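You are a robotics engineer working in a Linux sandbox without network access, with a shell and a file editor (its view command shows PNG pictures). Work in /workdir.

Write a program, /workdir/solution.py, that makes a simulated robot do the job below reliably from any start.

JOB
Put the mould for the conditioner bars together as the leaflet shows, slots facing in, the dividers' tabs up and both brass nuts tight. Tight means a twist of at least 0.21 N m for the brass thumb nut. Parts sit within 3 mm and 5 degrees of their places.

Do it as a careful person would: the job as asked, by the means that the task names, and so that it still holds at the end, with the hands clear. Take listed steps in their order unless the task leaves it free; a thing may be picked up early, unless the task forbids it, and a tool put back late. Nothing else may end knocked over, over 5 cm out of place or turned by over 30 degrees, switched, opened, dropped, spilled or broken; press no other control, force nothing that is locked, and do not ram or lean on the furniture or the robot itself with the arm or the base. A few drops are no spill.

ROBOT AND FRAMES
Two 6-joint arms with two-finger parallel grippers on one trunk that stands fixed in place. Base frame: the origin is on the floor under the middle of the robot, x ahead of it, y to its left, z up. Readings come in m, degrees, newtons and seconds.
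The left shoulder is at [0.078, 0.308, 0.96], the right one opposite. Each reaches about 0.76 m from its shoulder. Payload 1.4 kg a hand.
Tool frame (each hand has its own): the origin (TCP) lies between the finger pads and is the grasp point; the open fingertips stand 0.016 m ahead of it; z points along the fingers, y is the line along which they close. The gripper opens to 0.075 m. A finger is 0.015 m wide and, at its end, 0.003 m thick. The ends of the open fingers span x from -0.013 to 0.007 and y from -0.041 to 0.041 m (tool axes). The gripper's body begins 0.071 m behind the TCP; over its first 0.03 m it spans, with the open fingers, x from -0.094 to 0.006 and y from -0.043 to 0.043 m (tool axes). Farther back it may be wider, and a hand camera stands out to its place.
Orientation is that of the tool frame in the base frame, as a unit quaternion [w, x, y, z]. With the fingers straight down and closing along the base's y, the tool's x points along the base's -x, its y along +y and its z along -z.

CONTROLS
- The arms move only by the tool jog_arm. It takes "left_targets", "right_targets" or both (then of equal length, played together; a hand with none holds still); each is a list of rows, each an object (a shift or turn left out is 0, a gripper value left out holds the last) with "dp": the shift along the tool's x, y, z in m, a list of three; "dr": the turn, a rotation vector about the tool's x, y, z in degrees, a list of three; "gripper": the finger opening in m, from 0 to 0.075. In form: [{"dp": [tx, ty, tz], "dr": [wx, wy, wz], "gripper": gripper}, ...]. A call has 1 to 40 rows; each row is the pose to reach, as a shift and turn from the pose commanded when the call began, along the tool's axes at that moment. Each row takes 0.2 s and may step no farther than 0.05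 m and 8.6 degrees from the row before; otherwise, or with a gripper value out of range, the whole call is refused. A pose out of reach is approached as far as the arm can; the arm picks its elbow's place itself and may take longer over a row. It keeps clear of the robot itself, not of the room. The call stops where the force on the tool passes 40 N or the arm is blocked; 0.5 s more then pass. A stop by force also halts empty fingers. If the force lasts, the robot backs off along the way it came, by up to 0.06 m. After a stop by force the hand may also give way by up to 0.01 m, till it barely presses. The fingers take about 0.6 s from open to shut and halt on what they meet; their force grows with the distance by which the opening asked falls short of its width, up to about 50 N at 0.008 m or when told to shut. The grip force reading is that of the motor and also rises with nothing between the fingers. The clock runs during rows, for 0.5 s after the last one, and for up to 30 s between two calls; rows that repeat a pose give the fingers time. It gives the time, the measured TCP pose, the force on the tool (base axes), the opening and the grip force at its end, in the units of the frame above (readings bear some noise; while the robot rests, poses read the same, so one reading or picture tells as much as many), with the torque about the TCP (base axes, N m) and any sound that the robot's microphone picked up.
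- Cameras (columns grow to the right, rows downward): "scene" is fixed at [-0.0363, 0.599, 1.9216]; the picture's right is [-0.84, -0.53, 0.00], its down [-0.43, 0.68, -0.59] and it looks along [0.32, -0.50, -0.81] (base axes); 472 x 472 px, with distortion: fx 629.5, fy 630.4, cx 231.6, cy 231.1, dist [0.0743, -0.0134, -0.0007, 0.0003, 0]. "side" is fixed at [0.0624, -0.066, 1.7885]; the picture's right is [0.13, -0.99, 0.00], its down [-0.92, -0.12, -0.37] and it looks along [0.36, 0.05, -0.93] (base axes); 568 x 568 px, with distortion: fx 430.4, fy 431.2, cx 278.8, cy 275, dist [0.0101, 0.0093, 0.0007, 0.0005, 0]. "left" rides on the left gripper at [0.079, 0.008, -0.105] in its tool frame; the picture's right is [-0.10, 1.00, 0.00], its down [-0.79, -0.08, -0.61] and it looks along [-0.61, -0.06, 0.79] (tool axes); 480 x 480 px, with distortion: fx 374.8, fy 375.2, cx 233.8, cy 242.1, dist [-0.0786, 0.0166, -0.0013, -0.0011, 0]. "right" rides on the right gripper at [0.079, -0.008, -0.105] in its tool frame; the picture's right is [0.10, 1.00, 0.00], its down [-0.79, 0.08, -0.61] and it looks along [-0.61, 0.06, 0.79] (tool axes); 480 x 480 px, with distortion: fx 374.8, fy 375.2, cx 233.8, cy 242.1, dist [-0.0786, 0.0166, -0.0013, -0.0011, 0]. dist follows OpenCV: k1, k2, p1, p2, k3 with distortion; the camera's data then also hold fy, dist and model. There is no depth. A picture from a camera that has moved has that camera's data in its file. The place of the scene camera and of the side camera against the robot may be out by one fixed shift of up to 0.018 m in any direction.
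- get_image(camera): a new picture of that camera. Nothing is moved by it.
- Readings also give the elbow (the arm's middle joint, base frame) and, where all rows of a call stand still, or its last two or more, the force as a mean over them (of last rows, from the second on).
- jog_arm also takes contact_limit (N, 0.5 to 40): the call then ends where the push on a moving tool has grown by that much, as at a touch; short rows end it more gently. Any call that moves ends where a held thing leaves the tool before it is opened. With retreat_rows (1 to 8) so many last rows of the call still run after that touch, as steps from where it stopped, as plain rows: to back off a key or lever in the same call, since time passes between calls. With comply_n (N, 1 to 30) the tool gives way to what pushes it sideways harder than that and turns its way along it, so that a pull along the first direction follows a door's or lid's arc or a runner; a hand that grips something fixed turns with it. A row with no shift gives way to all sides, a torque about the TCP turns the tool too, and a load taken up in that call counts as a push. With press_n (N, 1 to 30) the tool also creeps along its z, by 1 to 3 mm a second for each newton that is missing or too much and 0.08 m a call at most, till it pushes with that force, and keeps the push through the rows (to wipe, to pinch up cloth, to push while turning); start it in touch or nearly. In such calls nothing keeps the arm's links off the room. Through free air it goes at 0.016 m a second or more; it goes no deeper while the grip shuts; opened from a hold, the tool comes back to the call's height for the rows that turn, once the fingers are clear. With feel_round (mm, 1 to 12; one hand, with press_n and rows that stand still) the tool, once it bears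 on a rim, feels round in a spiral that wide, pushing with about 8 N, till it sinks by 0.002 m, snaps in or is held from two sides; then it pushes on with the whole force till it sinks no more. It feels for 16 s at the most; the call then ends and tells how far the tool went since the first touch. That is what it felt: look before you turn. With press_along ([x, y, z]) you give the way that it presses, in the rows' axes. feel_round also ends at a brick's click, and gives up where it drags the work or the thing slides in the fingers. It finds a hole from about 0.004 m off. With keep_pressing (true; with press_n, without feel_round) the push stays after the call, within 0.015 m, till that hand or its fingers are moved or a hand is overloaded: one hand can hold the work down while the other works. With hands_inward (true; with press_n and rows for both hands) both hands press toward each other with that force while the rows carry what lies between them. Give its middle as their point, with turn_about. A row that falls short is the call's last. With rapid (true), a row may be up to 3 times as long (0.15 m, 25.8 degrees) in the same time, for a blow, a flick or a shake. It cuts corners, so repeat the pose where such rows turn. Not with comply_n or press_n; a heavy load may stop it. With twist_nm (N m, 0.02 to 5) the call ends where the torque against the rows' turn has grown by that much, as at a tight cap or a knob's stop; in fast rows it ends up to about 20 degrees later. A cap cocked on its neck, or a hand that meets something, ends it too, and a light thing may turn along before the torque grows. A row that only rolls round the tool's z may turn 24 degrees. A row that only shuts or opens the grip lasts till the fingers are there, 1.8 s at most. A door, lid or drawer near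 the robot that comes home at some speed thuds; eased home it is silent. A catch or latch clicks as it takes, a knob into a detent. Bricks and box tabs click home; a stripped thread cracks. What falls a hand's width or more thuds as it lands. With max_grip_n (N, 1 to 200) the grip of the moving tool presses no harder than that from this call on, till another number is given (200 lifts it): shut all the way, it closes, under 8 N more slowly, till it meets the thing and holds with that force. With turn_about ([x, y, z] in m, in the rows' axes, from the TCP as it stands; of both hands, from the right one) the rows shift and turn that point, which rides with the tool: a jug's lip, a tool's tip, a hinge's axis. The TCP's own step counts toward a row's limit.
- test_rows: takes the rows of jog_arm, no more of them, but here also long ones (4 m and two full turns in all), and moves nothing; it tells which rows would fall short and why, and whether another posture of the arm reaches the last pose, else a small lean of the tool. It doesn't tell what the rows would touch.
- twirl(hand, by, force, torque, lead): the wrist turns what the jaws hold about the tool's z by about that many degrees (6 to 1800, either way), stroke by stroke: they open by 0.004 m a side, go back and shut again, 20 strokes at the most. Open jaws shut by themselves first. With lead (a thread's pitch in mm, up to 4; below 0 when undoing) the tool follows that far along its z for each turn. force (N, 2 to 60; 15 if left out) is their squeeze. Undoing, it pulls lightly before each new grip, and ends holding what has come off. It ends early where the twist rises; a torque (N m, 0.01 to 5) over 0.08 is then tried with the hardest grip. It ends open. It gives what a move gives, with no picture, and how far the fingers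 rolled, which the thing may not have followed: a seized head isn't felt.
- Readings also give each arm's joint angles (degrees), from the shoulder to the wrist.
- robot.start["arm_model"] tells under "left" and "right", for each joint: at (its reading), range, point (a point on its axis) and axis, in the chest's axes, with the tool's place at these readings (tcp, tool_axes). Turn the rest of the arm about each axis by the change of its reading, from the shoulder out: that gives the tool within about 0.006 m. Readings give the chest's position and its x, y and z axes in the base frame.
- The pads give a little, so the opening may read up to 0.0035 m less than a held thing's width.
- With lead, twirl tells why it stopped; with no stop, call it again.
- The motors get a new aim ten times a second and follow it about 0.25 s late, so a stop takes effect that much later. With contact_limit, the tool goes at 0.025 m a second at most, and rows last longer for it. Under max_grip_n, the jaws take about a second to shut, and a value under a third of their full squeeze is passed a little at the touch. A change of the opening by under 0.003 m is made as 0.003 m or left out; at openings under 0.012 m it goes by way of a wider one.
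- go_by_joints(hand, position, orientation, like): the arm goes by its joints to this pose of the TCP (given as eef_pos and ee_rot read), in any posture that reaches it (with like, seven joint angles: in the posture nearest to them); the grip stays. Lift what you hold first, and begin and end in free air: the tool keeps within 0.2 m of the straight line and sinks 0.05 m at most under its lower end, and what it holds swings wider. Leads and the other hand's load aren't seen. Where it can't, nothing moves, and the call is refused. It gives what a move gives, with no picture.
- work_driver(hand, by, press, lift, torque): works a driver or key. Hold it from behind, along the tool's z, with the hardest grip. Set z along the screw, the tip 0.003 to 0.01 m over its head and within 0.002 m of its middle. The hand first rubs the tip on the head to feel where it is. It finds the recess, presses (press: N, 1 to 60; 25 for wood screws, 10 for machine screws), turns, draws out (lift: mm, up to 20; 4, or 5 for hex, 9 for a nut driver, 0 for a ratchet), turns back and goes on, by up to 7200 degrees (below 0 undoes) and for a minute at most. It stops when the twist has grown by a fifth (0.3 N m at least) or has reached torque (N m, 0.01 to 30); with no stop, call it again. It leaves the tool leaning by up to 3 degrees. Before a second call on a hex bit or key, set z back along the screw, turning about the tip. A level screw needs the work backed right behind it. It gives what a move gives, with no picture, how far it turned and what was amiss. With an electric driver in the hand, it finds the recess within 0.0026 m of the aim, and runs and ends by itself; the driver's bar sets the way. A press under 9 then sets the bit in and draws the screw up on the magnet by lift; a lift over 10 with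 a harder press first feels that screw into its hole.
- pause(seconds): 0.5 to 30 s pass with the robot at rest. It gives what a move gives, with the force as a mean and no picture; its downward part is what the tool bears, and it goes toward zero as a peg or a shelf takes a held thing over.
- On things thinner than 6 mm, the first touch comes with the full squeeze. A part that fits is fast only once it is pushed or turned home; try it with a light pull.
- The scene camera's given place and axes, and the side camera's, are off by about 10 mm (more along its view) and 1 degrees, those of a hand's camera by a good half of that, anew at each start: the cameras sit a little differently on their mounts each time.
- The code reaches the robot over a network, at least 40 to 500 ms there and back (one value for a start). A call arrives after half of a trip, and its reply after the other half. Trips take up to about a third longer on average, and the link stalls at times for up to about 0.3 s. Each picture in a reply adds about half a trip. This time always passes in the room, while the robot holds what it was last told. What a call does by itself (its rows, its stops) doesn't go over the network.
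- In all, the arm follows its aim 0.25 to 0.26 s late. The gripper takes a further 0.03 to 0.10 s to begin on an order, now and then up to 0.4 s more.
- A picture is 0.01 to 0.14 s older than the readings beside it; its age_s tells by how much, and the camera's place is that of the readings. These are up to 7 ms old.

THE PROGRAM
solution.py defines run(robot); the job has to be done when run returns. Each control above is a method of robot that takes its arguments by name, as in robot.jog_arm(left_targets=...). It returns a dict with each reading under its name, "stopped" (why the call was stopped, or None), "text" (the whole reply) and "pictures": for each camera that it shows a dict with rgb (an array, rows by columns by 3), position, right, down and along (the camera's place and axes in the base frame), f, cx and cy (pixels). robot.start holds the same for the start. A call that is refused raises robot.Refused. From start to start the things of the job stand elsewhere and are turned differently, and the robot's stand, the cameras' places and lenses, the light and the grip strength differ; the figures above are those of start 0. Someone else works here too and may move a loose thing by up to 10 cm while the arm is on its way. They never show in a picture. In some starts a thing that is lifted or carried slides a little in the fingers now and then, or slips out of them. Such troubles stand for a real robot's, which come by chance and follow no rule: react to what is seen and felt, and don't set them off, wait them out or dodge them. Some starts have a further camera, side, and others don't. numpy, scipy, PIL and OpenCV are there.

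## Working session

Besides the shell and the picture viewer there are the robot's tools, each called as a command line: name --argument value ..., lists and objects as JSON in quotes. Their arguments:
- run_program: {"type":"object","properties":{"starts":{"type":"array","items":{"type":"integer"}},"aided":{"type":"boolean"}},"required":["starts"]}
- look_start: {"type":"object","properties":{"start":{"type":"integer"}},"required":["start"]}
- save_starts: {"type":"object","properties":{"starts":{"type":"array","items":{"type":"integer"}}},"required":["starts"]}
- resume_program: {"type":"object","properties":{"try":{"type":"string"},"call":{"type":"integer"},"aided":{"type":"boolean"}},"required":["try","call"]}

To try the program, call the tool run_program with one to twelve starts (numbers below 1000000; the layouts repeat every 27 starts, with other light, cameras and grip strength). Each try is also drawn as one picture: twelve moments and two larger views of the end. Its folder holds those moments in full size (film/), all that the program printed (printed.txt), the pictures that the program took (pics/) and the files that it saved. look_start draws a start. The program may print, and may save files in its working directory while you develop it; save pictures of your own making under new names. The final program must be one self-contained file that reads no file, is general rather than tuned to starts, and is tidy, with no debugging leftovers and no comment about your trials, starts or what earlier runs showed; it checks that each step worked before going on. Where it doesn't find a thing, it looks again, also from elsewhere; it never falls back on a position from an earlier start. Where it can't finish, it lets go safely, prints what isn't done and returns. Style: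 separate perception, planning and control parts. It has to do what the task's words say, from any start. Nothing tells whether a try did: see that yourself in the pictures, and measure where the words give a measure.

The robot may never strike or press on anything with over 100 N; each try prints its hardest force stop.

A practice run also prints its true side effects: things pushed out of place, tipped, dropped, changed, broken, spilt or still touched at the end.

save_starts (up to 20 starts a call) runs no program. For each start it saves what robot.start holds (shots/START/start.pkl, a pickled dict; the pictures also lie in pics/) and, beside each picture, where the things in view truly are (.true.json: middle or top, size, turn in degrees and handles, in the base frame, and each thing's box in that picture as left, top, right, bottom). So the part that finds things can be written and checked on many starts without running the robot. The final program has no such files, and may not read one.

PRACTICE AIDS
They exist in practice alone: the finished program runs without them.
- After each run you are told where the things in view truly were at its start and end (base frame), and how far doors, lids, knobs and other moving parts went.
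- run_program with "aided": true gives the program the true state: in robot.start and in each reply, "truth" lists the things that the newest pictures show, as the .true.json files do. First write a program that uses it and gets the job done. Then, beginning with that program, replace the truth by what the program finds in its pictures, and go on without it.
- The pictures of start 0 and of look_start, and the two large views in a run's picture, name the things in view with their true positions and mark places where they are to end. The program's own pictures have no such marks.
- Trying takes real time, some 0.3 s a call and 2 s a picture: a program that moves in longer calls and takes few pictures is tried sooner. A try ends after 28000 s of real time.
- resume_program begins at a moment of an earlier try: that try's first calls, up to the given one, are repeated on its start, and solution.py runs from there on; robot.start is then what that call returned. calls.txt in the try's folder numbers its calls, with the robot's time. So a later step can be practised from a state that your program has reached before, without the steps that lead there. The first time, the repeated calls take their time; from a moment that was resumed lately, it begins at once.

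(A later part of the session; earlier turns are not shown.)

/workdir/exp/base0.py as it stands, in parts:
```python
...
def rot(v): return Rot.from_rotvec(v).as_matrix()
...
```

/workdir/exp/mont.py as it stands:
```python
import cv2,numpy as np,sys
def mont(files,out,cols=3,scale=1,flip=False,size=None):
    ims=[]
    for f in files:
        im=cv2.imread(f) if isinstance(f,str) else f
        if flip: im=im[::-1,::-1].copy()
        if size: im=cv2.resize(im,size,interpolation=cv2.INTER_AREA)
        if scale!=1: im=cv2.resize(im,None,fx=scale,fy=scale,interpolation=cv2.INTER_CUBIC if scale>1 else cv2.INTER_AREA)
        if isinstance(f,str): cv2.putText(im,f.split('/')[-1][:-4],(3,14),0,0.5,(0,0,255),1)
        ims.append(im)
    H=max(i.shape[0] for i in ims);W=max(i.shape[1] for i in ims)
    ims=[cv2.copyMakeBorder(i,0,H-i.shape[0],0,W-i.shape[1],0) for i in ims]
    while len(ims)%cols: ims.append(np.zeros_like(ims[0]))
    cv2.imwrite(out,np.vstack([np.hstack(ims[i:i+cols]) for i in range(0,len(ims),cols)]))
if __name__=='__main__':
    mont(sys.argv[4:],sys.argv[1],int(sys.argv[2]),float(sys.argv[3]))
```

View /workdir/v/a.png

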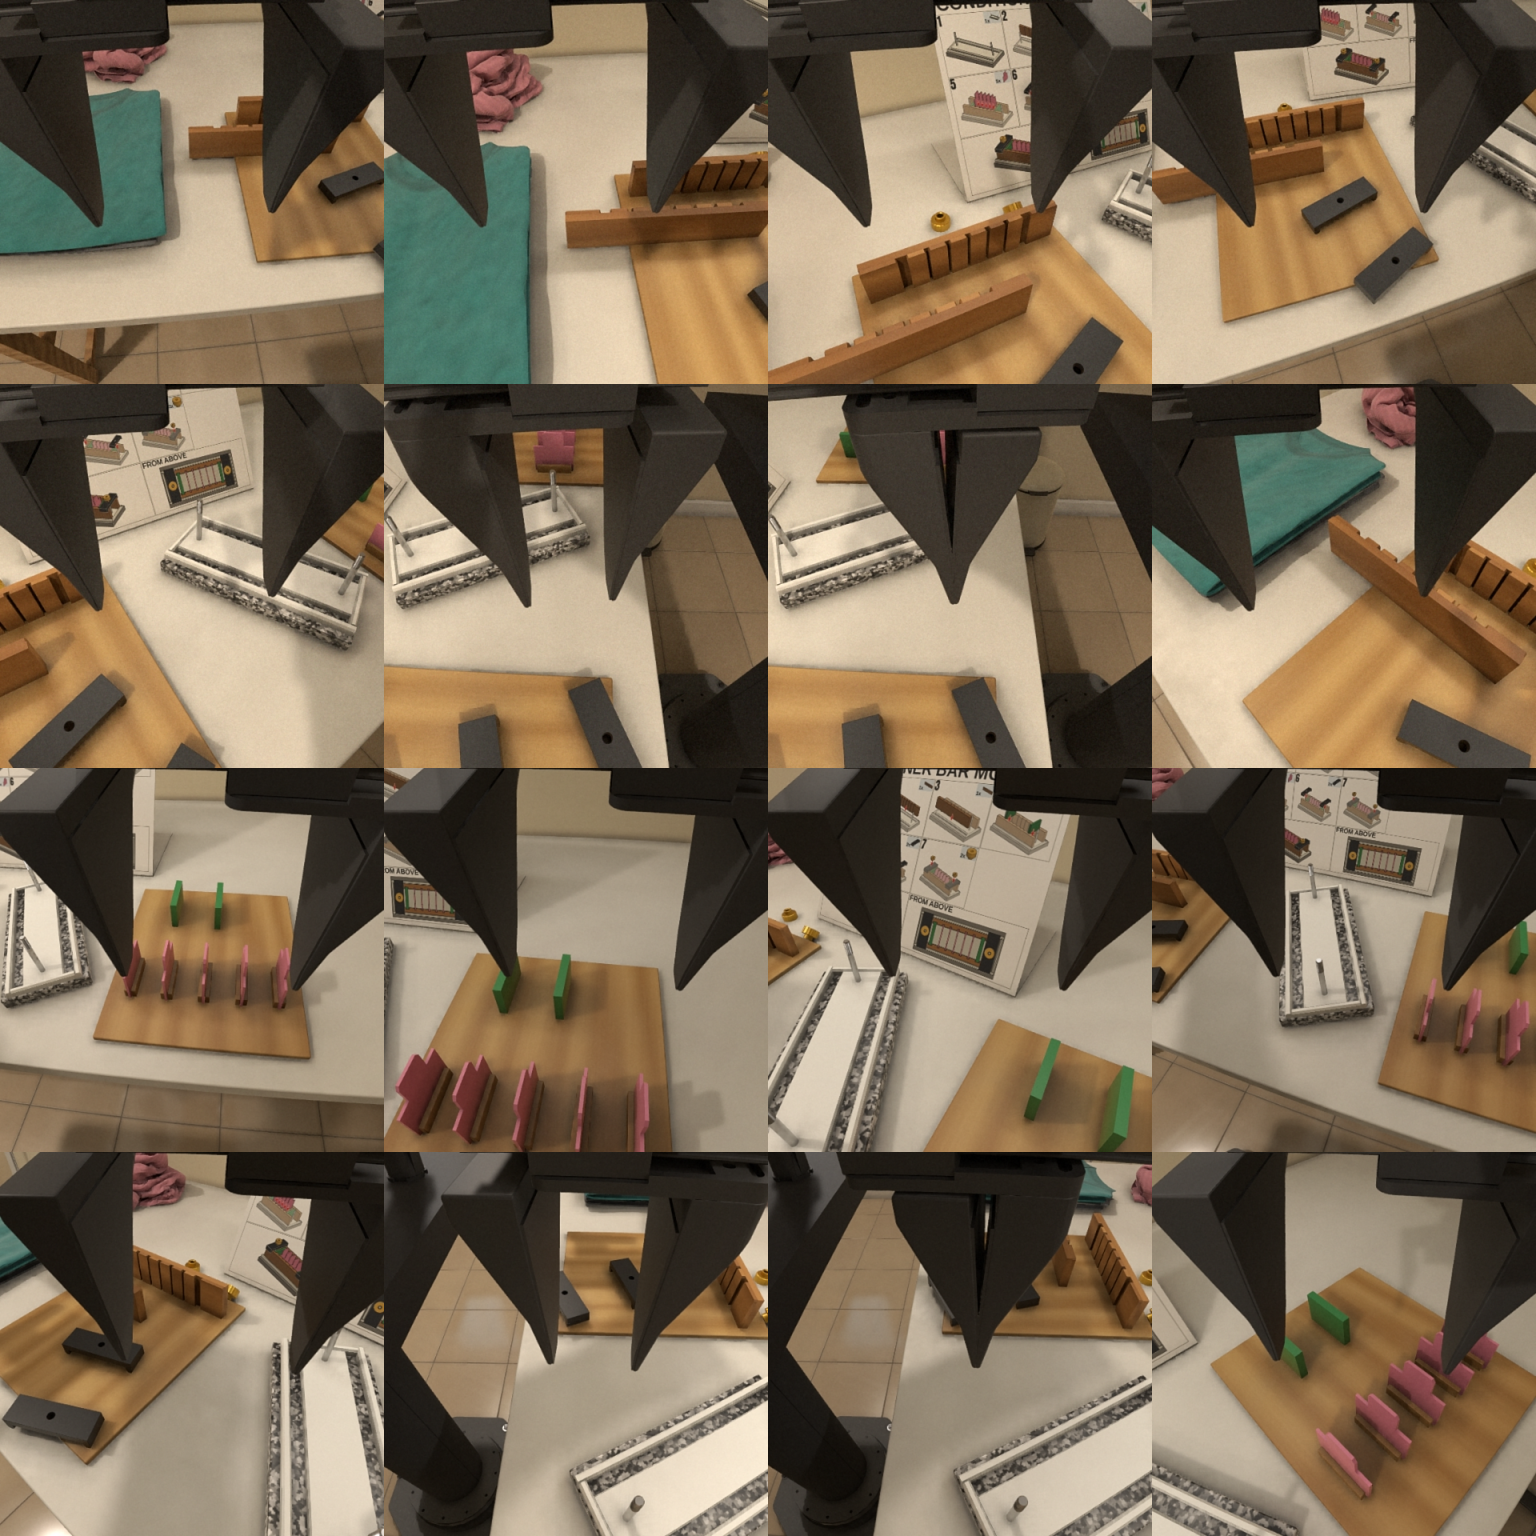

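```bash
cd /workdir; cat > exp/fitfinger.py <<'E'
import sys;sys.path.insert(0,'exp');from sfm import *
exec(open('exp/base0.py').read())
from scipy.optimize import least_squares
from scipy.ndimage import map_coordinates
from mont import mont
np.set_printoptions(precision=2)
def proj(p,Y):
    x=Y[:,0]/Y[:,2];y=Y[:,1]/Y[:,2];k1,k2,p1,p2,_=p['dist'];r=x*x+y*y;g=1+k1*r+k2*r*r
    return np.c_[p['f']*(x*g+2*p1*x*y+p2*(r+2*x*x))+p['cx'],p['fy']*(y*g+p1*(r+2*y*y)+2*p2*x*y)+p['cy']]
def nominal(h):
    s=1 if h=='right' else -1
    R=rot(np.array([-531.48,-484.35,1413.71])/1e3)
    if h=='left': R=np.diag([1,-1,1.])@R@np.diag([-1,1,1.])
    return np.array([0.0798,-0.008*s,-0.1047]),R
cams=[]
for s in (3,8,13,14,17,25):
    D=pickle.load(open(f'runs/006_start{s}/D.pkl','rb'))
    for h in ('left','right'):
        ds=[d for d in D if d['hand']==h];op=[d for d in ds if d['o'][h+'_grip_width']>0.07]
        ims=[(np.percentile([d['pic']['rgb'].mean(2) for d in op],75,axis=0),0.075)]+[(d['pic']['rgb'].mean(2),d['o'][h+'_grip_width']) for d in ds if d['o'][h+'_grip_width']<0.07]
        cams.append(dict(h=h,p=ds[0]['pic'],ims=ims))
D=pickle.load(open('runs/005_start9/D.pkl','rb'));D=[d for d in D if 'pic' in d]
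cams.append(dict(h='right',p=D[0]['pic']['pictures']['right'],ims=[(np.mean([d['pic']['pictures']['right']['rgb'].mean(2) for d in D[38:-3]],0),0.075)]+[(d['pic']['pictures']['right']['rgb'].mean(2),d['o']['right_grip_width']) for d in D[-3:]]))
def cam(c,x,P):
    a,R=nominal(c['h']);R=rot(x[3:]/57.3)@R
    return proj(c['p'],(P/1e3-a-x[:3]/1e3)@R)
def fin(V,w,s): return (V+[0,w*500,0])*[1,s,1]
# manual start from start 9
c=cams[-1];pts={0:[(194,35),(551,67),(1022,39),(1264,61),(315,540),(438,552)],1:[(186,34),(560,67),(1014,38),(1273,61),(307,539),(447,552)],2:[(199,70),(538,105),(1025,75),(1253,98),(314,575),(431,590)],
 3:[(120,112),(625,150),(960,115),(1322,140),(268,612),(490,630)],4:[None,None,None,None,(97,795),(672,848)]}
ws=[.075,.075,.05,.05,.025,.025];V=[]
x0=np.array([-6.8,-1.5,9.7,0,0,0])*0
def r0(z):
    out=[]
    for k,l in pts.items():
        for i,u in enumerate(l):
            if u: out.append(cam(c,z[:6],fin(z[6+3*k:9+3*k][None],ws[i],(-1,1)[i%2]))[0]-[(u[0]%768+.5)/1.6-.5,(u[1]%496+.5)/1.6-.5+170])
    return np.r_[np.ravel(out),z[:3]/5,z[3:6]/.6,(z[8]-16)*3,(z[6]+z[12])*1]
z=least_squares(r0,np.r_[x0,3,0,16,3,3,16,-3,0,16,8,7,0,10,25,-40.]).x;print(z[:6],z[6:].reshape(-1,3),np.abs(r0(z)).max())
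V=z[6:].reshape(-1,3)
def r1(e):
    return np.r_[cam(c,z[:6],fin(np.array([[e[0],0,e[1]]]),.075,-1))[0]-[153/1.6,412/1.6+170]]
e=least_squares(r1,[-30,-30.]).x;print(e);V=np.vstack([V,[e[0],0,e[1]]])
LINES=[(0,1,2),(1,3,6),(3,4,14),(2,0,3),(5,2,16)]
X=[]
for c in cams:
    im=c['ims'][0][0];m=(im<100).astype('u1');n,lab=cv2.connectedComponents(cv2.morphologyEx(m,cv2.MORPH_OPEN,np.ones((3,3))));m=lab==lab[440:,:].max(0).max() if 0 else np.isin(lab,np.unique(lab[400]))&(lab>0)
    tips=[]
    for a,b in((40,220),(250,440)):
        v,u=np.nonzero(m[120:,a:b]);k=v<=v.min()+1;tips.append([u[k].mean()+a,v.min()+120])
    f=lambda t:np.r_[(cam(c,np.r_[t],np.vstack([fin((V[:1]+V[1:2])/2,.075,s) for s in(-1,1)]))-tips).ravel(),t[3:]*2]
    X.append(least_squares(f,np.zeros(6)).x)
X=np.array(X)
def measure(Rr):
    M=[]
    for ci,c in enumerate(cams):
        for im,w in c['ims']:
            for s in(-1,1):
                for li,(a,b,n) in enumerate(LINES):
                    if w<0.02 and li in(3,4):continue
                    t=np.linspace(0.15,0.85,n) if n>3 else np.linspace(.35,.65,n)
                    F=fin(V,w,s);P=F[a]+t[:,None]*(F[b]-F[a]);u=cam(c,X[ci],P);d=cam(c,X[ci],P+(F[b]-F[a])*.01)-u;d/=np.linalg.norm(d,axis=1)[:,None]
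                    nn=np.c_[d[:,1],-d[:,0]]*s;k=np.arange(-Rr,Rr+.01,.25);q=u[:,None]+k[None,:,None]*nn[:,None]
                    pr=map_coordinates(im,[q[...,1],q[...,0]],order=1,mode='nearest');g=pr[:,6:]-pr[:,:-6];j=g.argmax(1)
                    for i in range(n):
                        if g[i,j[i]]>15 and 5<u[i,0]<475 and u[i,1]<410 and 0<j[i]<g.shape[1]-1:
                            lo,hi=max(0,j[i]-6),j[i]+7;gg=np.maximum(g[i,lo:hi]-g[i,j[i]]*.4,0);o=(gg*k[3:-3][lo:hi]).sum()/gg.sum()
                            M.append((ci,w,s,a,b,t[i],*(u[i]+o*nn[i]),*nn[i]))
    return np.array(M)
V0=V.copy()
for Rr in(9,6,4,3):
    M=measure(Rr)
    def res(z,full=False):
        V=z[:18].reshape(6,3);X=z[18:].reshape(-1,6);out=[]
        for ci,c in enumerate(cams):
            m=M[M[:,0]==ci];P=V[m[:,3].astype(int)]*(1-m[:,5:6])+V[m[:,4].astype(int)]*m[:,5:6];P[:,1]=(P[:,1]+m[:,1]*500)*m[:,2]
            out.append(((cam(c,X[ci],P)-m[:,6:8])*m[:,8:10]).sum(1))
        out=np.concatenate(out)
        if full:return out
        return np.r_[out/.3,(X[:,:3]/8).ravel(),(X[:,3:]/.8).ravel(),(V-V0).ravel()/3,(V[0,2]-16)*10,(V[2,2]-16)*10,(V[1,2]-16)*3,(V[0,0]+V[2,0])*3]
    z=least_squares(res,np.r_[V.ravel(),X.ravel()],loss='soft_l1').x;V=z[:18].reshape(6,3);X=z[18:].reshape(-1,6);r=res(z,True);print(len(r),np.median(np.abs(r)),r.std())
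print(V);print(X);print(X.mean(0),X.std(0))
for a,b,n in LINES:print(a,b,[np.median(r[(M[:,3]==a)&(M[:,2]==s)]).round(2) for s in(-1,1)])
ims=[]
for ci,k in((0,0),(1,0),(3,1),(12,3)):
    c=cams[ci];im,w=c['ims'][k];im=cv2.resize(cv2.cvtColor(im.astype('u1'),cv2.COLOR_GRAY2BGR),None,fx=1.5,fy=1.5)
    for s in(-1,1):
        u=cam(c,X[ci],fin(V,w,s))*1.5+.25
        for a,b,n in LINES:cv2.line(im,tuple(u[a].round().astype(int)),tuple(u[b].round().astype(int)),(0,0,255))
    ims.append(im[240:])
mont(ims,'v/a.png',2)
E
python3 exp/fitfinger.py
```

```text
[-7.75  2.17 10.33  0.68 -0.04 -0.15] [[  4.82   1.07  15.95]
 [  5.92   2.5   14.38]
 [ -4.67   0.78  15.78]
 [  8.26   6.3  -14.88]
 [ 26.92  12.73 -65.37]] 4.500049838054281
[-46.01 -40.9 ]
2241 0.30047564680588973 1.471495259157523
2212 0.26408349294041633 0.7876929053287978
2573 0.25337168962474677 0.6513025129385174
2388 0.2705024813152296 0.6116177947329319
[[  6.25   0.11  16.48]
 [  8.42   1.66  14.23]
 [ -6.21  -0.42  15.88]
 [  8.55   6.41 -13.27]
 [  7.34  29.76 -66.01]
 [-54.54   2.32 -39.32]]
[[  3.56  -0.14   3.96  -0.41   0.34  -1.05]
 [  3.08   2.34   2.46  -0.03  -0.27   0.37]
 [ -5.21  -5.52   6.58   0.12   0.49  -0.16]
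 [ -4.08  -4.16  10.     1.33   0.03   0.73]
 [  6.87  -2.55  -5.16   0.03  -0.36  -0.38]
 [  0.99   5.29   1.05   0.1   -0.25   0.04]
 [-13.23   2.77   6.6   -0.48  -0.1   -0.46]
 [ -1.26   4.06   0.24   0.25   0.07   0.54]
 [ -2.51  -5.97   7.16   0.06   0.25  -0.32]
 [  0.7    5.77   6.94  -0.31  -0.04   0.15]
 [ -2.4    0.73   9.7   -0.23   0.91  -0.79]
 [  1.57   4.06  -0.37   0.82  -0.41   0.47]
 [ -8.55   1.37  12.53  -0.02   0.41   0.04]]
[-1.57  0.62  4.75  0.09  0.08 -0.06] [5.17 3.87 4.76 0.48 0.37 0.51]
0 1 [np.float64(0.01), np.float64(0.09)]
1 3 [np.float64(0.08), np.float64(0.06)]
3 4 [np.float64(0.09), np.float64(0.07)]
2 0 [np.float64(0.03), np.float64(0.05)]
5 2 [np.float64(-0.01), np.float64(-0.03)]
```

View /workdir/v/a.png

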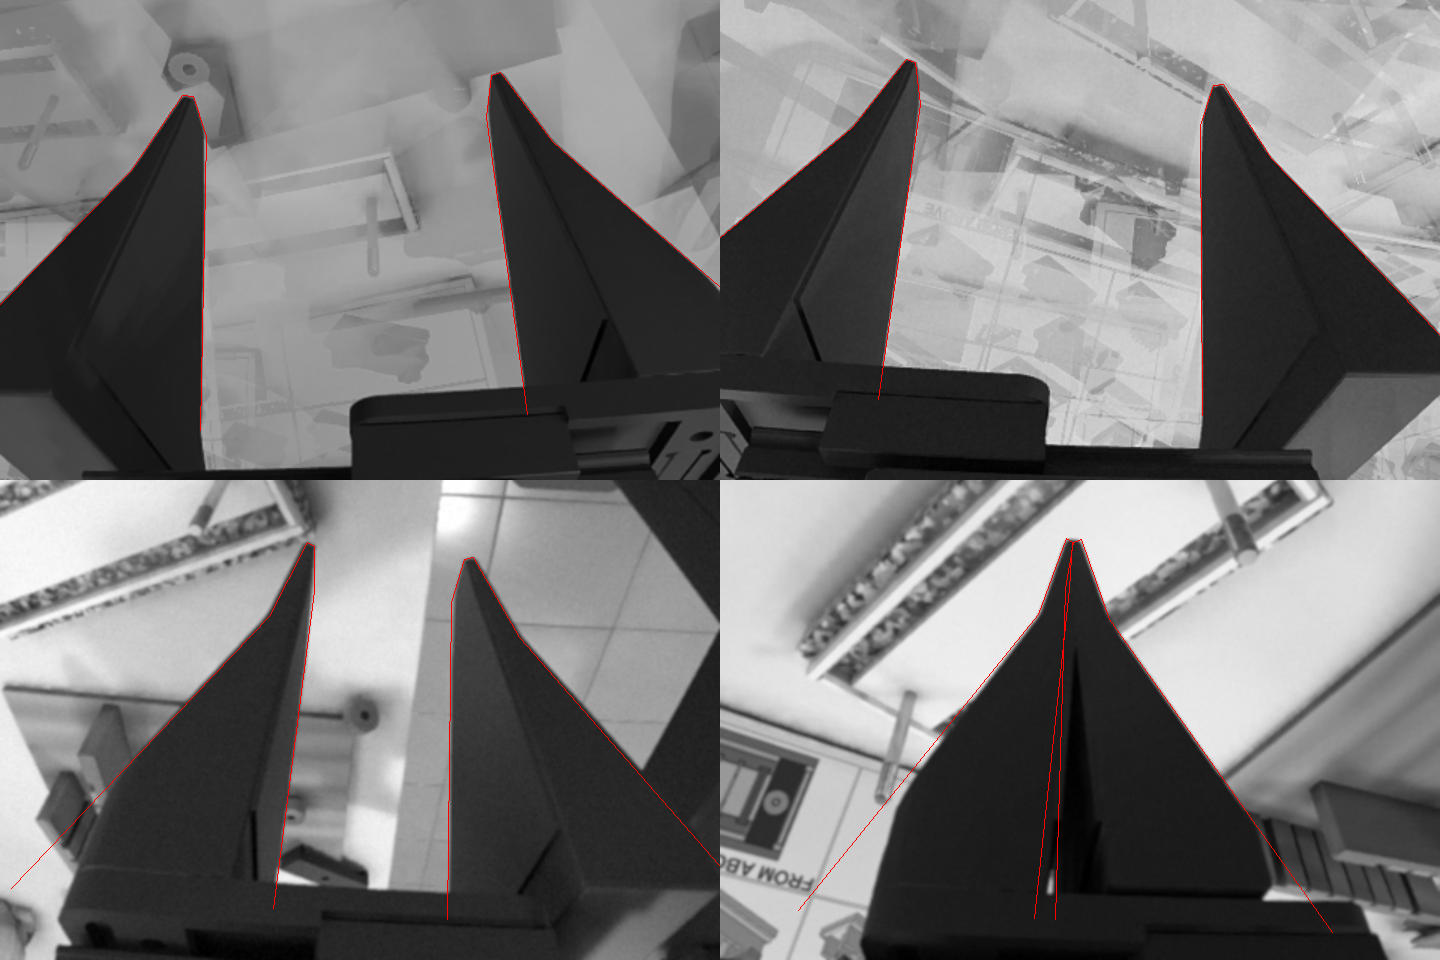

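```bash
cd /workdir
cat > exp/tomo.py <<'E'
import sys;sys.path.insert(0,'exp');from sfm import *
exec(open('exp/base0.py').read())
from scipy.ndimage import map_coordinates
from mont import mont
def proj(p,Y):
    x=Y[...,0]/Y[...,2];y=Y[...,1]/Y[...,2];k1,k2,p1,p2,_=p['dist'];r=x*x+y*y;g=1+k1*r+k2*r*r
    return np.stack([p['f']*(x*g+2*p1*x*y+p2*(r+2*x*x))+p['cx'],p['fy']*(y*g+p1*(r+2*y*y)+2*p2*x*y)+p['cy']],-1).astype('f4')
D=pickle.load(open('runs/005_start9/D.pkl','rb'));D=[d for d in D if 'pic' in d][:-3]
c,R,X,cnt=pickle.load(open('exp/sfm9.pkl','rb'));pics=[d['pic']['pictures']['right'] for d in D]
sc=1-0.0585;c*=sc;X*=sc
mx=np.percentile([p['rgb'].max(2) for p in pics[38:]],80,axis=0);mask=cv2.erode((mx>90).astype('u1'),np.ones((9,9))).astype('f4')
P=X[np.linalg.norm(X[:,:2]-np.array([.554,-.221])*sc,axis=1)<0.12];rng=np.random.default_rng(0);best=None
for i in range(3000):
    a=P[rng.choice(len(P),3,replace=False)];n=np.cross(a[1]-a[0],a[2]-a[0]);n/=np.linalg.norm(n);k=np.abs((P-a[0])@n)<3e-4
    if best is None or k.sum()>best.sum():best=k
Q=P[best];o=Q.mean(0);n=np.linalg.svd(Q-o)[2][2];n*=np.sign(n[2]);print(best.sum(),len(P),n)
r=cv2.minAreaRect(((Q-o)[:,:2]*1e3).astype('f4'));a=np.radians(r[2]+(90 if r[1][0]<r[1][1] else 0))
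ex=np.array([np.cos(a),np.sin(a),0]);ex-=n*(ex@n);ex/=np.linalg.norm(ex);ex*=np.sign(ex[0]);B=np.c_[ex,np.cross(n,ex),n]
def samp(i,G):
    u=proj(pics[i],(G/1e3@B.T+o-c[i])@R[i]);sh=u.shape[:-1];u=u.reshape(sh[0],-1,2)
    v=cv2.remap(pics[i]['rgb'].mean(2).astype('f4'),u,None,cv2.INTER_CUBIC);m=cv2.remap(mask,u,None,cv2.INTER_NEAREST)
    return np.where(m>0,v,np.nan).reshape(sh)
idx=[0,10,16]+list(range(38,62))
import warnings;warnings.simplefilter('ignore')
def top(z,res=.25):
    x,y=np.meshgrid(np.arange(-160,160,res),np.arange(-80,80,res));G=np.stack([x,y,x*0+z],-1)
    return np.nan_to_num(np.nanmedian([samp(i,G) for i in idx],0))
if __name__=='__main__':
  for it in range(2):
    t=top(3);e=[]
    for x0 in(-70,70):
        pr=t[:,(x0+140)*4:(x0+180)*4].mean(1);g=np.gradient(cv2.GaussianBlur(pr,(1,7),0).ravel());e.append([(g[170:260].argmax()+170)/4-80,(g[380:470].argmin()+380)/4-80])
    e=np.array(e);print(e);B=B@rot([0,0,(e[1]-e[0]).mean()/140]);o=o+B[:,1]*e.mean()/1e3
  pickle.dump((B,o),open('exp/B9.pkl','wb'))
  cv2.imwrite('v/a.png',np.vstack([top(0),top(8)]))
E
python3 exp/tomo.py
```

```text
207 570 [0.0367 0.0091 0.9993]
[[-37.5   19.75]
 [-37.5   19.5 ]]
[[-28.75  28.75]
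 [-29.    28.5 ]]/workdir/exp/tomo.py:14: RuntimeWarning: invalid value encountered in divide
  a=P[rng.choice(len(P),3,replace=False)];n=np.cross(a[1]-a[0],a[2]-a[0]);n/=np.linalg.norm(n);k=np.abs((P-a[0])@n)<3e-4
[ WARN:0@7.865] global loadsave.cpp:1063 imwrite_ Unsupported depth image for selected encoder is fallbacked to CV_8U.
```

View /workdir/v/a.png

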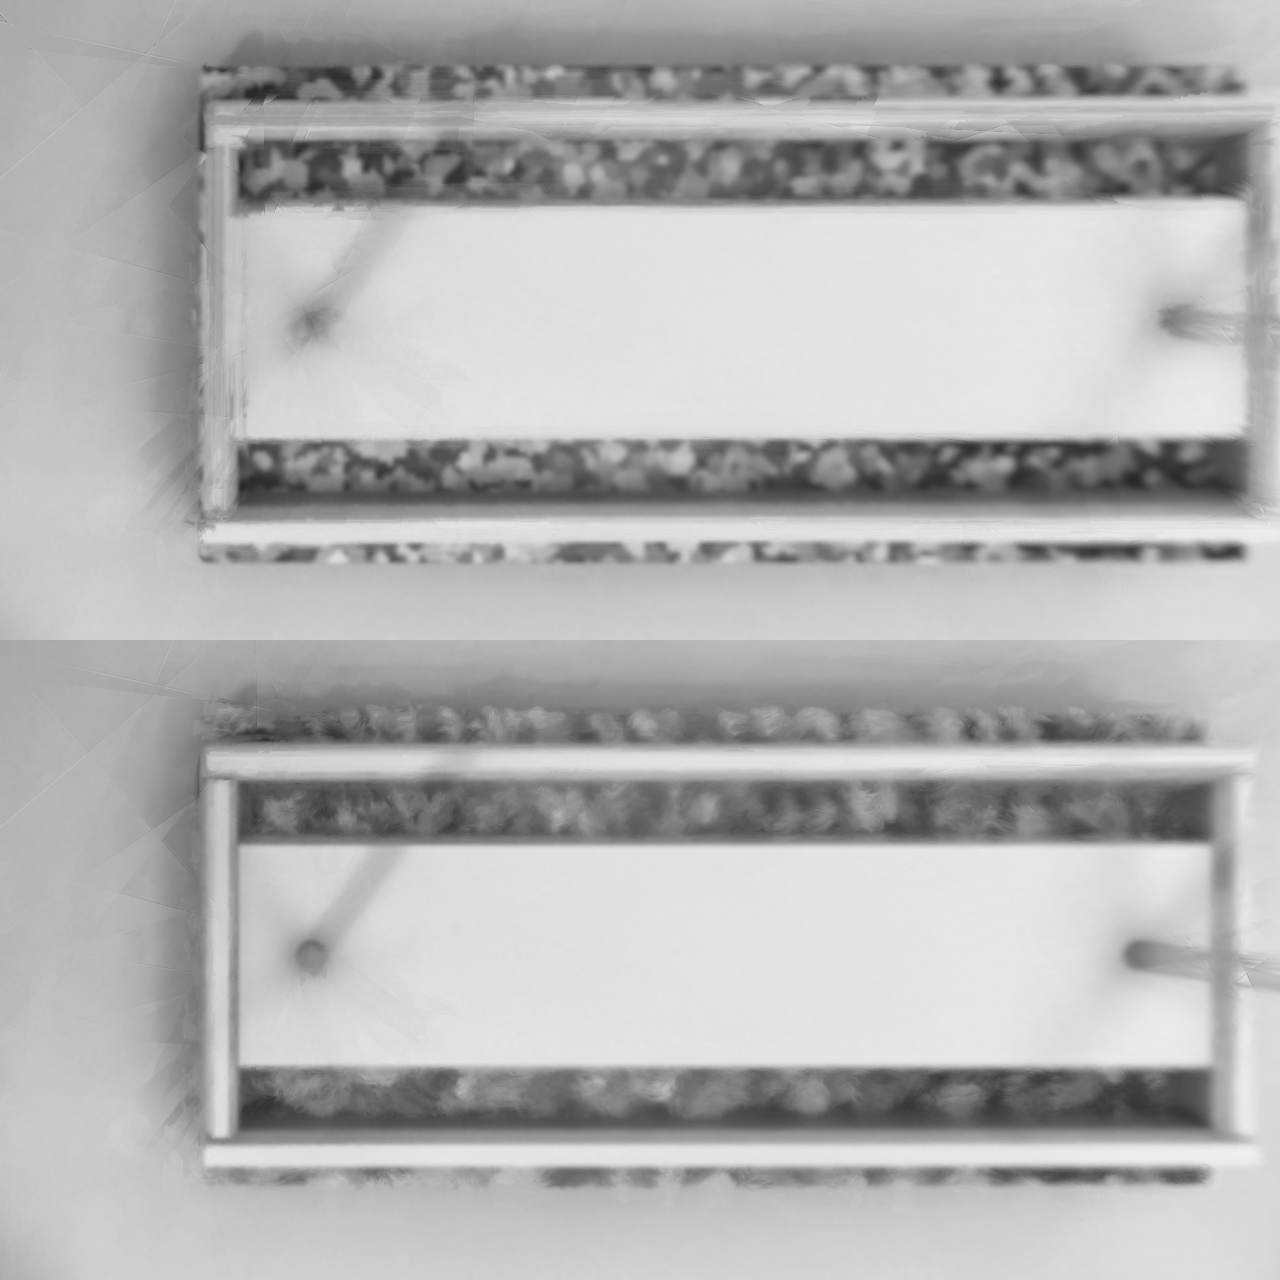

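```bash
cd /workdir; cat > exp/tomo2.py <<'E'
src=open('exp/tomo.py').read().split("if __name__")[0];exec(src)
B,o=pickle.load(open('exp/B9.pkl','rb'));o=o+B[:,0]*0.0206
def section(ax,a0,a1,z0,z1,ts,res=.1):
    a,z=np.meshgrid(np.arange(a0,a1,res),np.arange(z1,z0,-res));acc=[];w=[]
    for i in idx:
        v=np.nanmean([samp(i,np.stack([a*0+t,a,z] if ax else [a,a*0+t,z],-1)) for t in ts],0)
        gy,gx=np.gradient(cv2.GaussianBlur(v,(0,0),1));g=np.hypot(gx,gy);acc.append(np.sqrt(g))
    g=np.nan_to_num(np.nanmean(acc,0));g=np.clip((g-np.percentile(g,20))/(np.percentile(g,99.9)-np.percentile(g,20)),0,1)
    im=cv2.resize(cv2.cvtColor((g*255).astype('u1'),cv2.COLOR_GRAY2BGR),None,fx=1.5,fy=1.5)
    for v in range(int(np.ceil(a0/5))*5,int(a1),5):
        x=int((v-a0)/res*1.5);cv2.line(im,(x,0),(x,8),(0,255,0));cv2.putText(im,str(v),(x,20),0,.4,(0,255,0))
    for v in range(int(np.ceil(z0/5))*5,int(z1),5):
        y=int((z1-v)/res*1.5);cv2.line(im,(0,y),(8,y),(0,255,0));cv2.putText(im,str(v),(10,y),0,.4,(0,255,0))
    return im
ts=np.arange(-100,30,2.)
mont([section(1,-70,-20,-8,18,ts),section(1,20,70,-8,18,ts),section(0,-145,-95,-22,18,np.arange(-25,25,2.)),section(0,95,145,-22,18,np.arange(-25,25,2.))],'v/a.png',2)
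E
python3 exp/tomo2.py
```

```text
207 570 [0.0367 0.0091 0.9993]<string>:14: RuntimeWarning: invalid value encountered in divide
```

View /workdir/v/a.png

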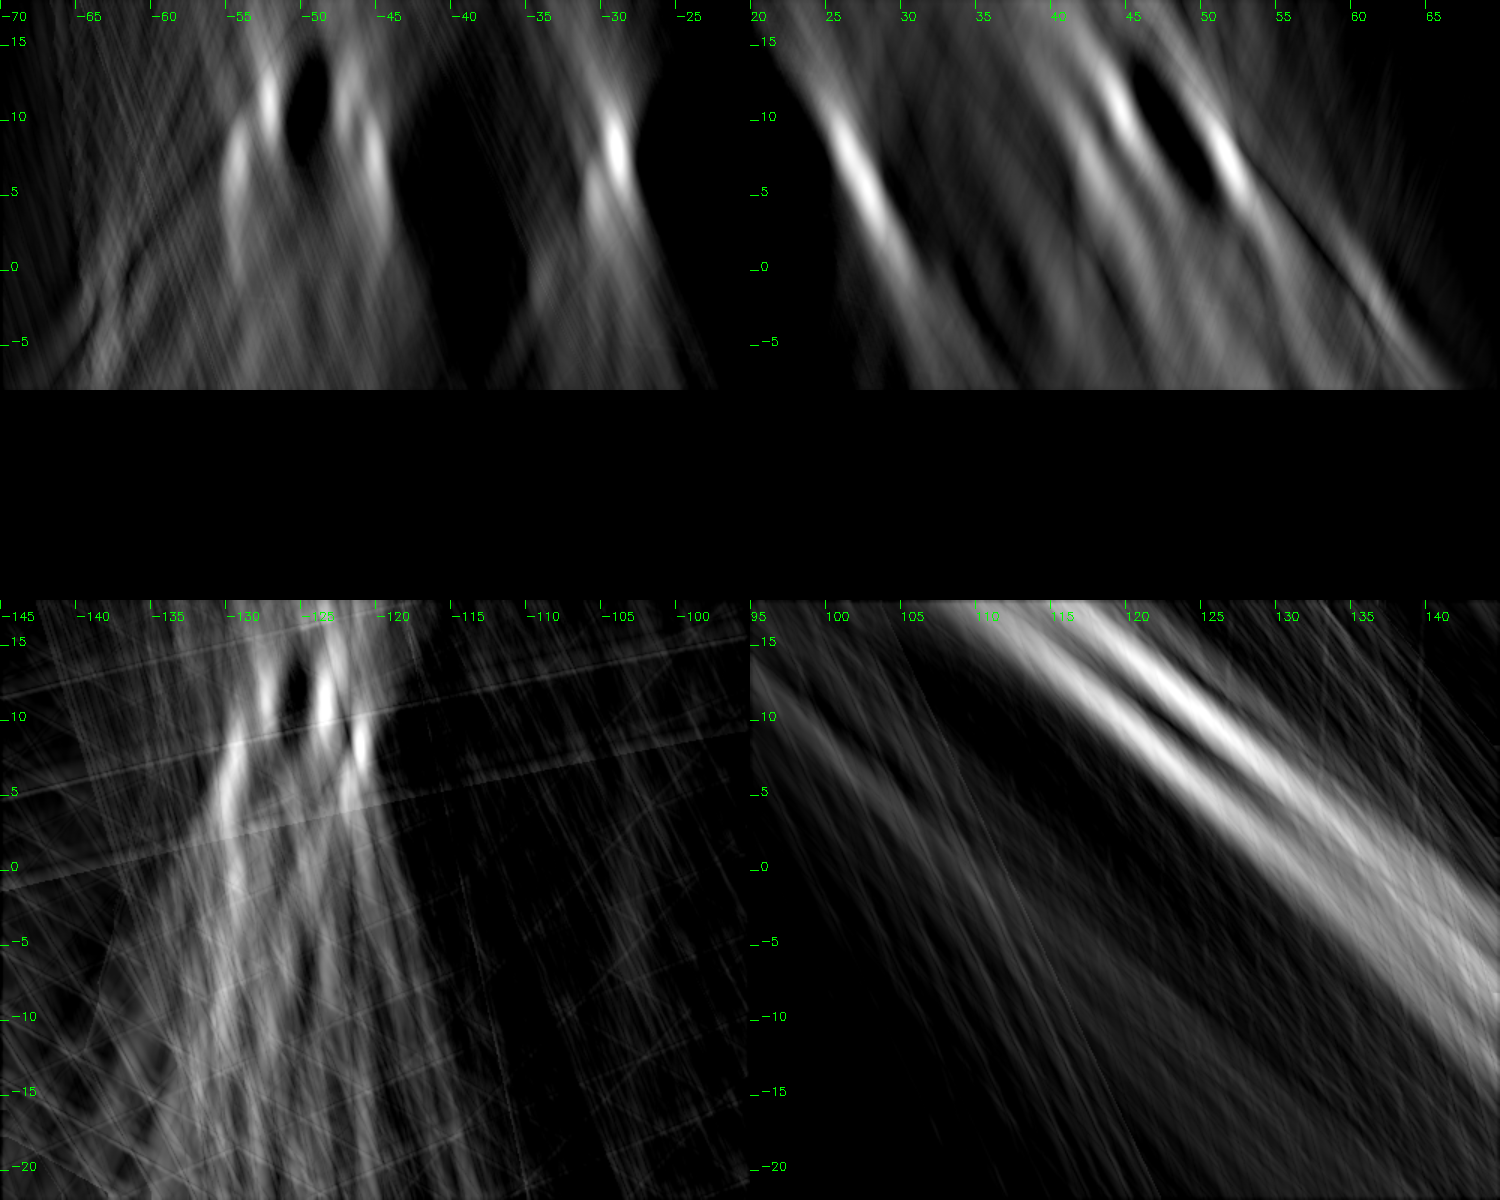

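```bash
cd /workdir
python3 - <<'E'
import cv2,numpy as np,sys,pickle
sys.path.insert(0,'exp');from mont import mont
ims=[]
for s in (3,8,13,14,17,25):
    D=pickle.load(open(f'runs/006_start{s}/D.pkl','rb'))
    for h in ('left','right'):
        P=np.array([cv2.GaussianBlur(d['pic']['rgb'],(0,0),1.0)[:300] for d in D if d['hand']==h]).astype('f4')+4
        L=np.log(P);a=L[...,0]-L[...,1];b=L[...,2]-L[...,1];v=P.mean(-1)
        k=(v>np.percentile(v,70))&(b>-0.45)
        wa,wb=np.median(a[k]),np.median(b[k]);print(s,h,round(wa,2),round(wb,2),[int(np.percentile(v[i][b[i]>wb-0.12],90)) for i in range(len(P))])
        x=((a-wa+0.9)*200).astype(int).clip(0,379).ravel();y=((0.4-(b-wb))*200).astype(int).clip(0,339).ravel()
        n=np.bincount(y*380+x,minlength=340*380);col=np.stack([np.bincount(y*380+x,P[...,c].ravel(),340*380) for c in (2,1,0)],-1)/np.maximum(n,1)[:,None]
        im=(np.clip(col*1.4,0,255)*np.clip(np.log1p(n)/3.5,0,1)[:,None]).reshape(340,380,3).astype('u1')
        for t in np.arange(-.8,1.01,.2):cv2.line(im,(int((t+.9)*200),0),(int((t+.9)*200),340),(70,70,70))
        for t in np.arange(-1.2,.41,.2):cv2.line(im,(0,int((.4-t)*200)),(380,int((.4-t)*200)),(70,70,70))
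        ims.append(im)
mont(ims,'v/a.png',4)
E
```

```text
3 left 0.04 -0.14 [156, 177, 186, 174, 165, 175, 178, 184]
3 right -0.01 -0.05 [199, 211, 229, 209, 193, 193, 189, 209]
8 left 0.09 -0.07 [203, 223, 216, 216, 208, 221, 213, 208]
8 right 0.07 -0.09 [234, 222, 236, 224, 246, 228, 245, 228]
13 left 0.06 -0.11 [185, 199, 189, 181, 181, 196, 188, 187]
13 right 0.07 -0.09 [178, 180, 183, 177, 185, 166, 182, 166]
14 left 0.1 -0.16 [188, 191, 192, 181, 204, 204, 185, 188]
14 right 0.08 -0.13 [190, 202, 196, 211, 202, 212, 229, 200]
17 left 0.09 -0.15 [199, 207, 202, 200, 208, 202, 207, 215]
17 right 0.07 -0.12 [192, 172, 204, 172, 213, 224, 201, 183]
25 left 0.08 -0.12 [210, 198, 209, 201, 206, 197, 197, 199]
25 right 0.09 -0.12 [188, 184, 198, 190, 205, 202, 205, 178]
```

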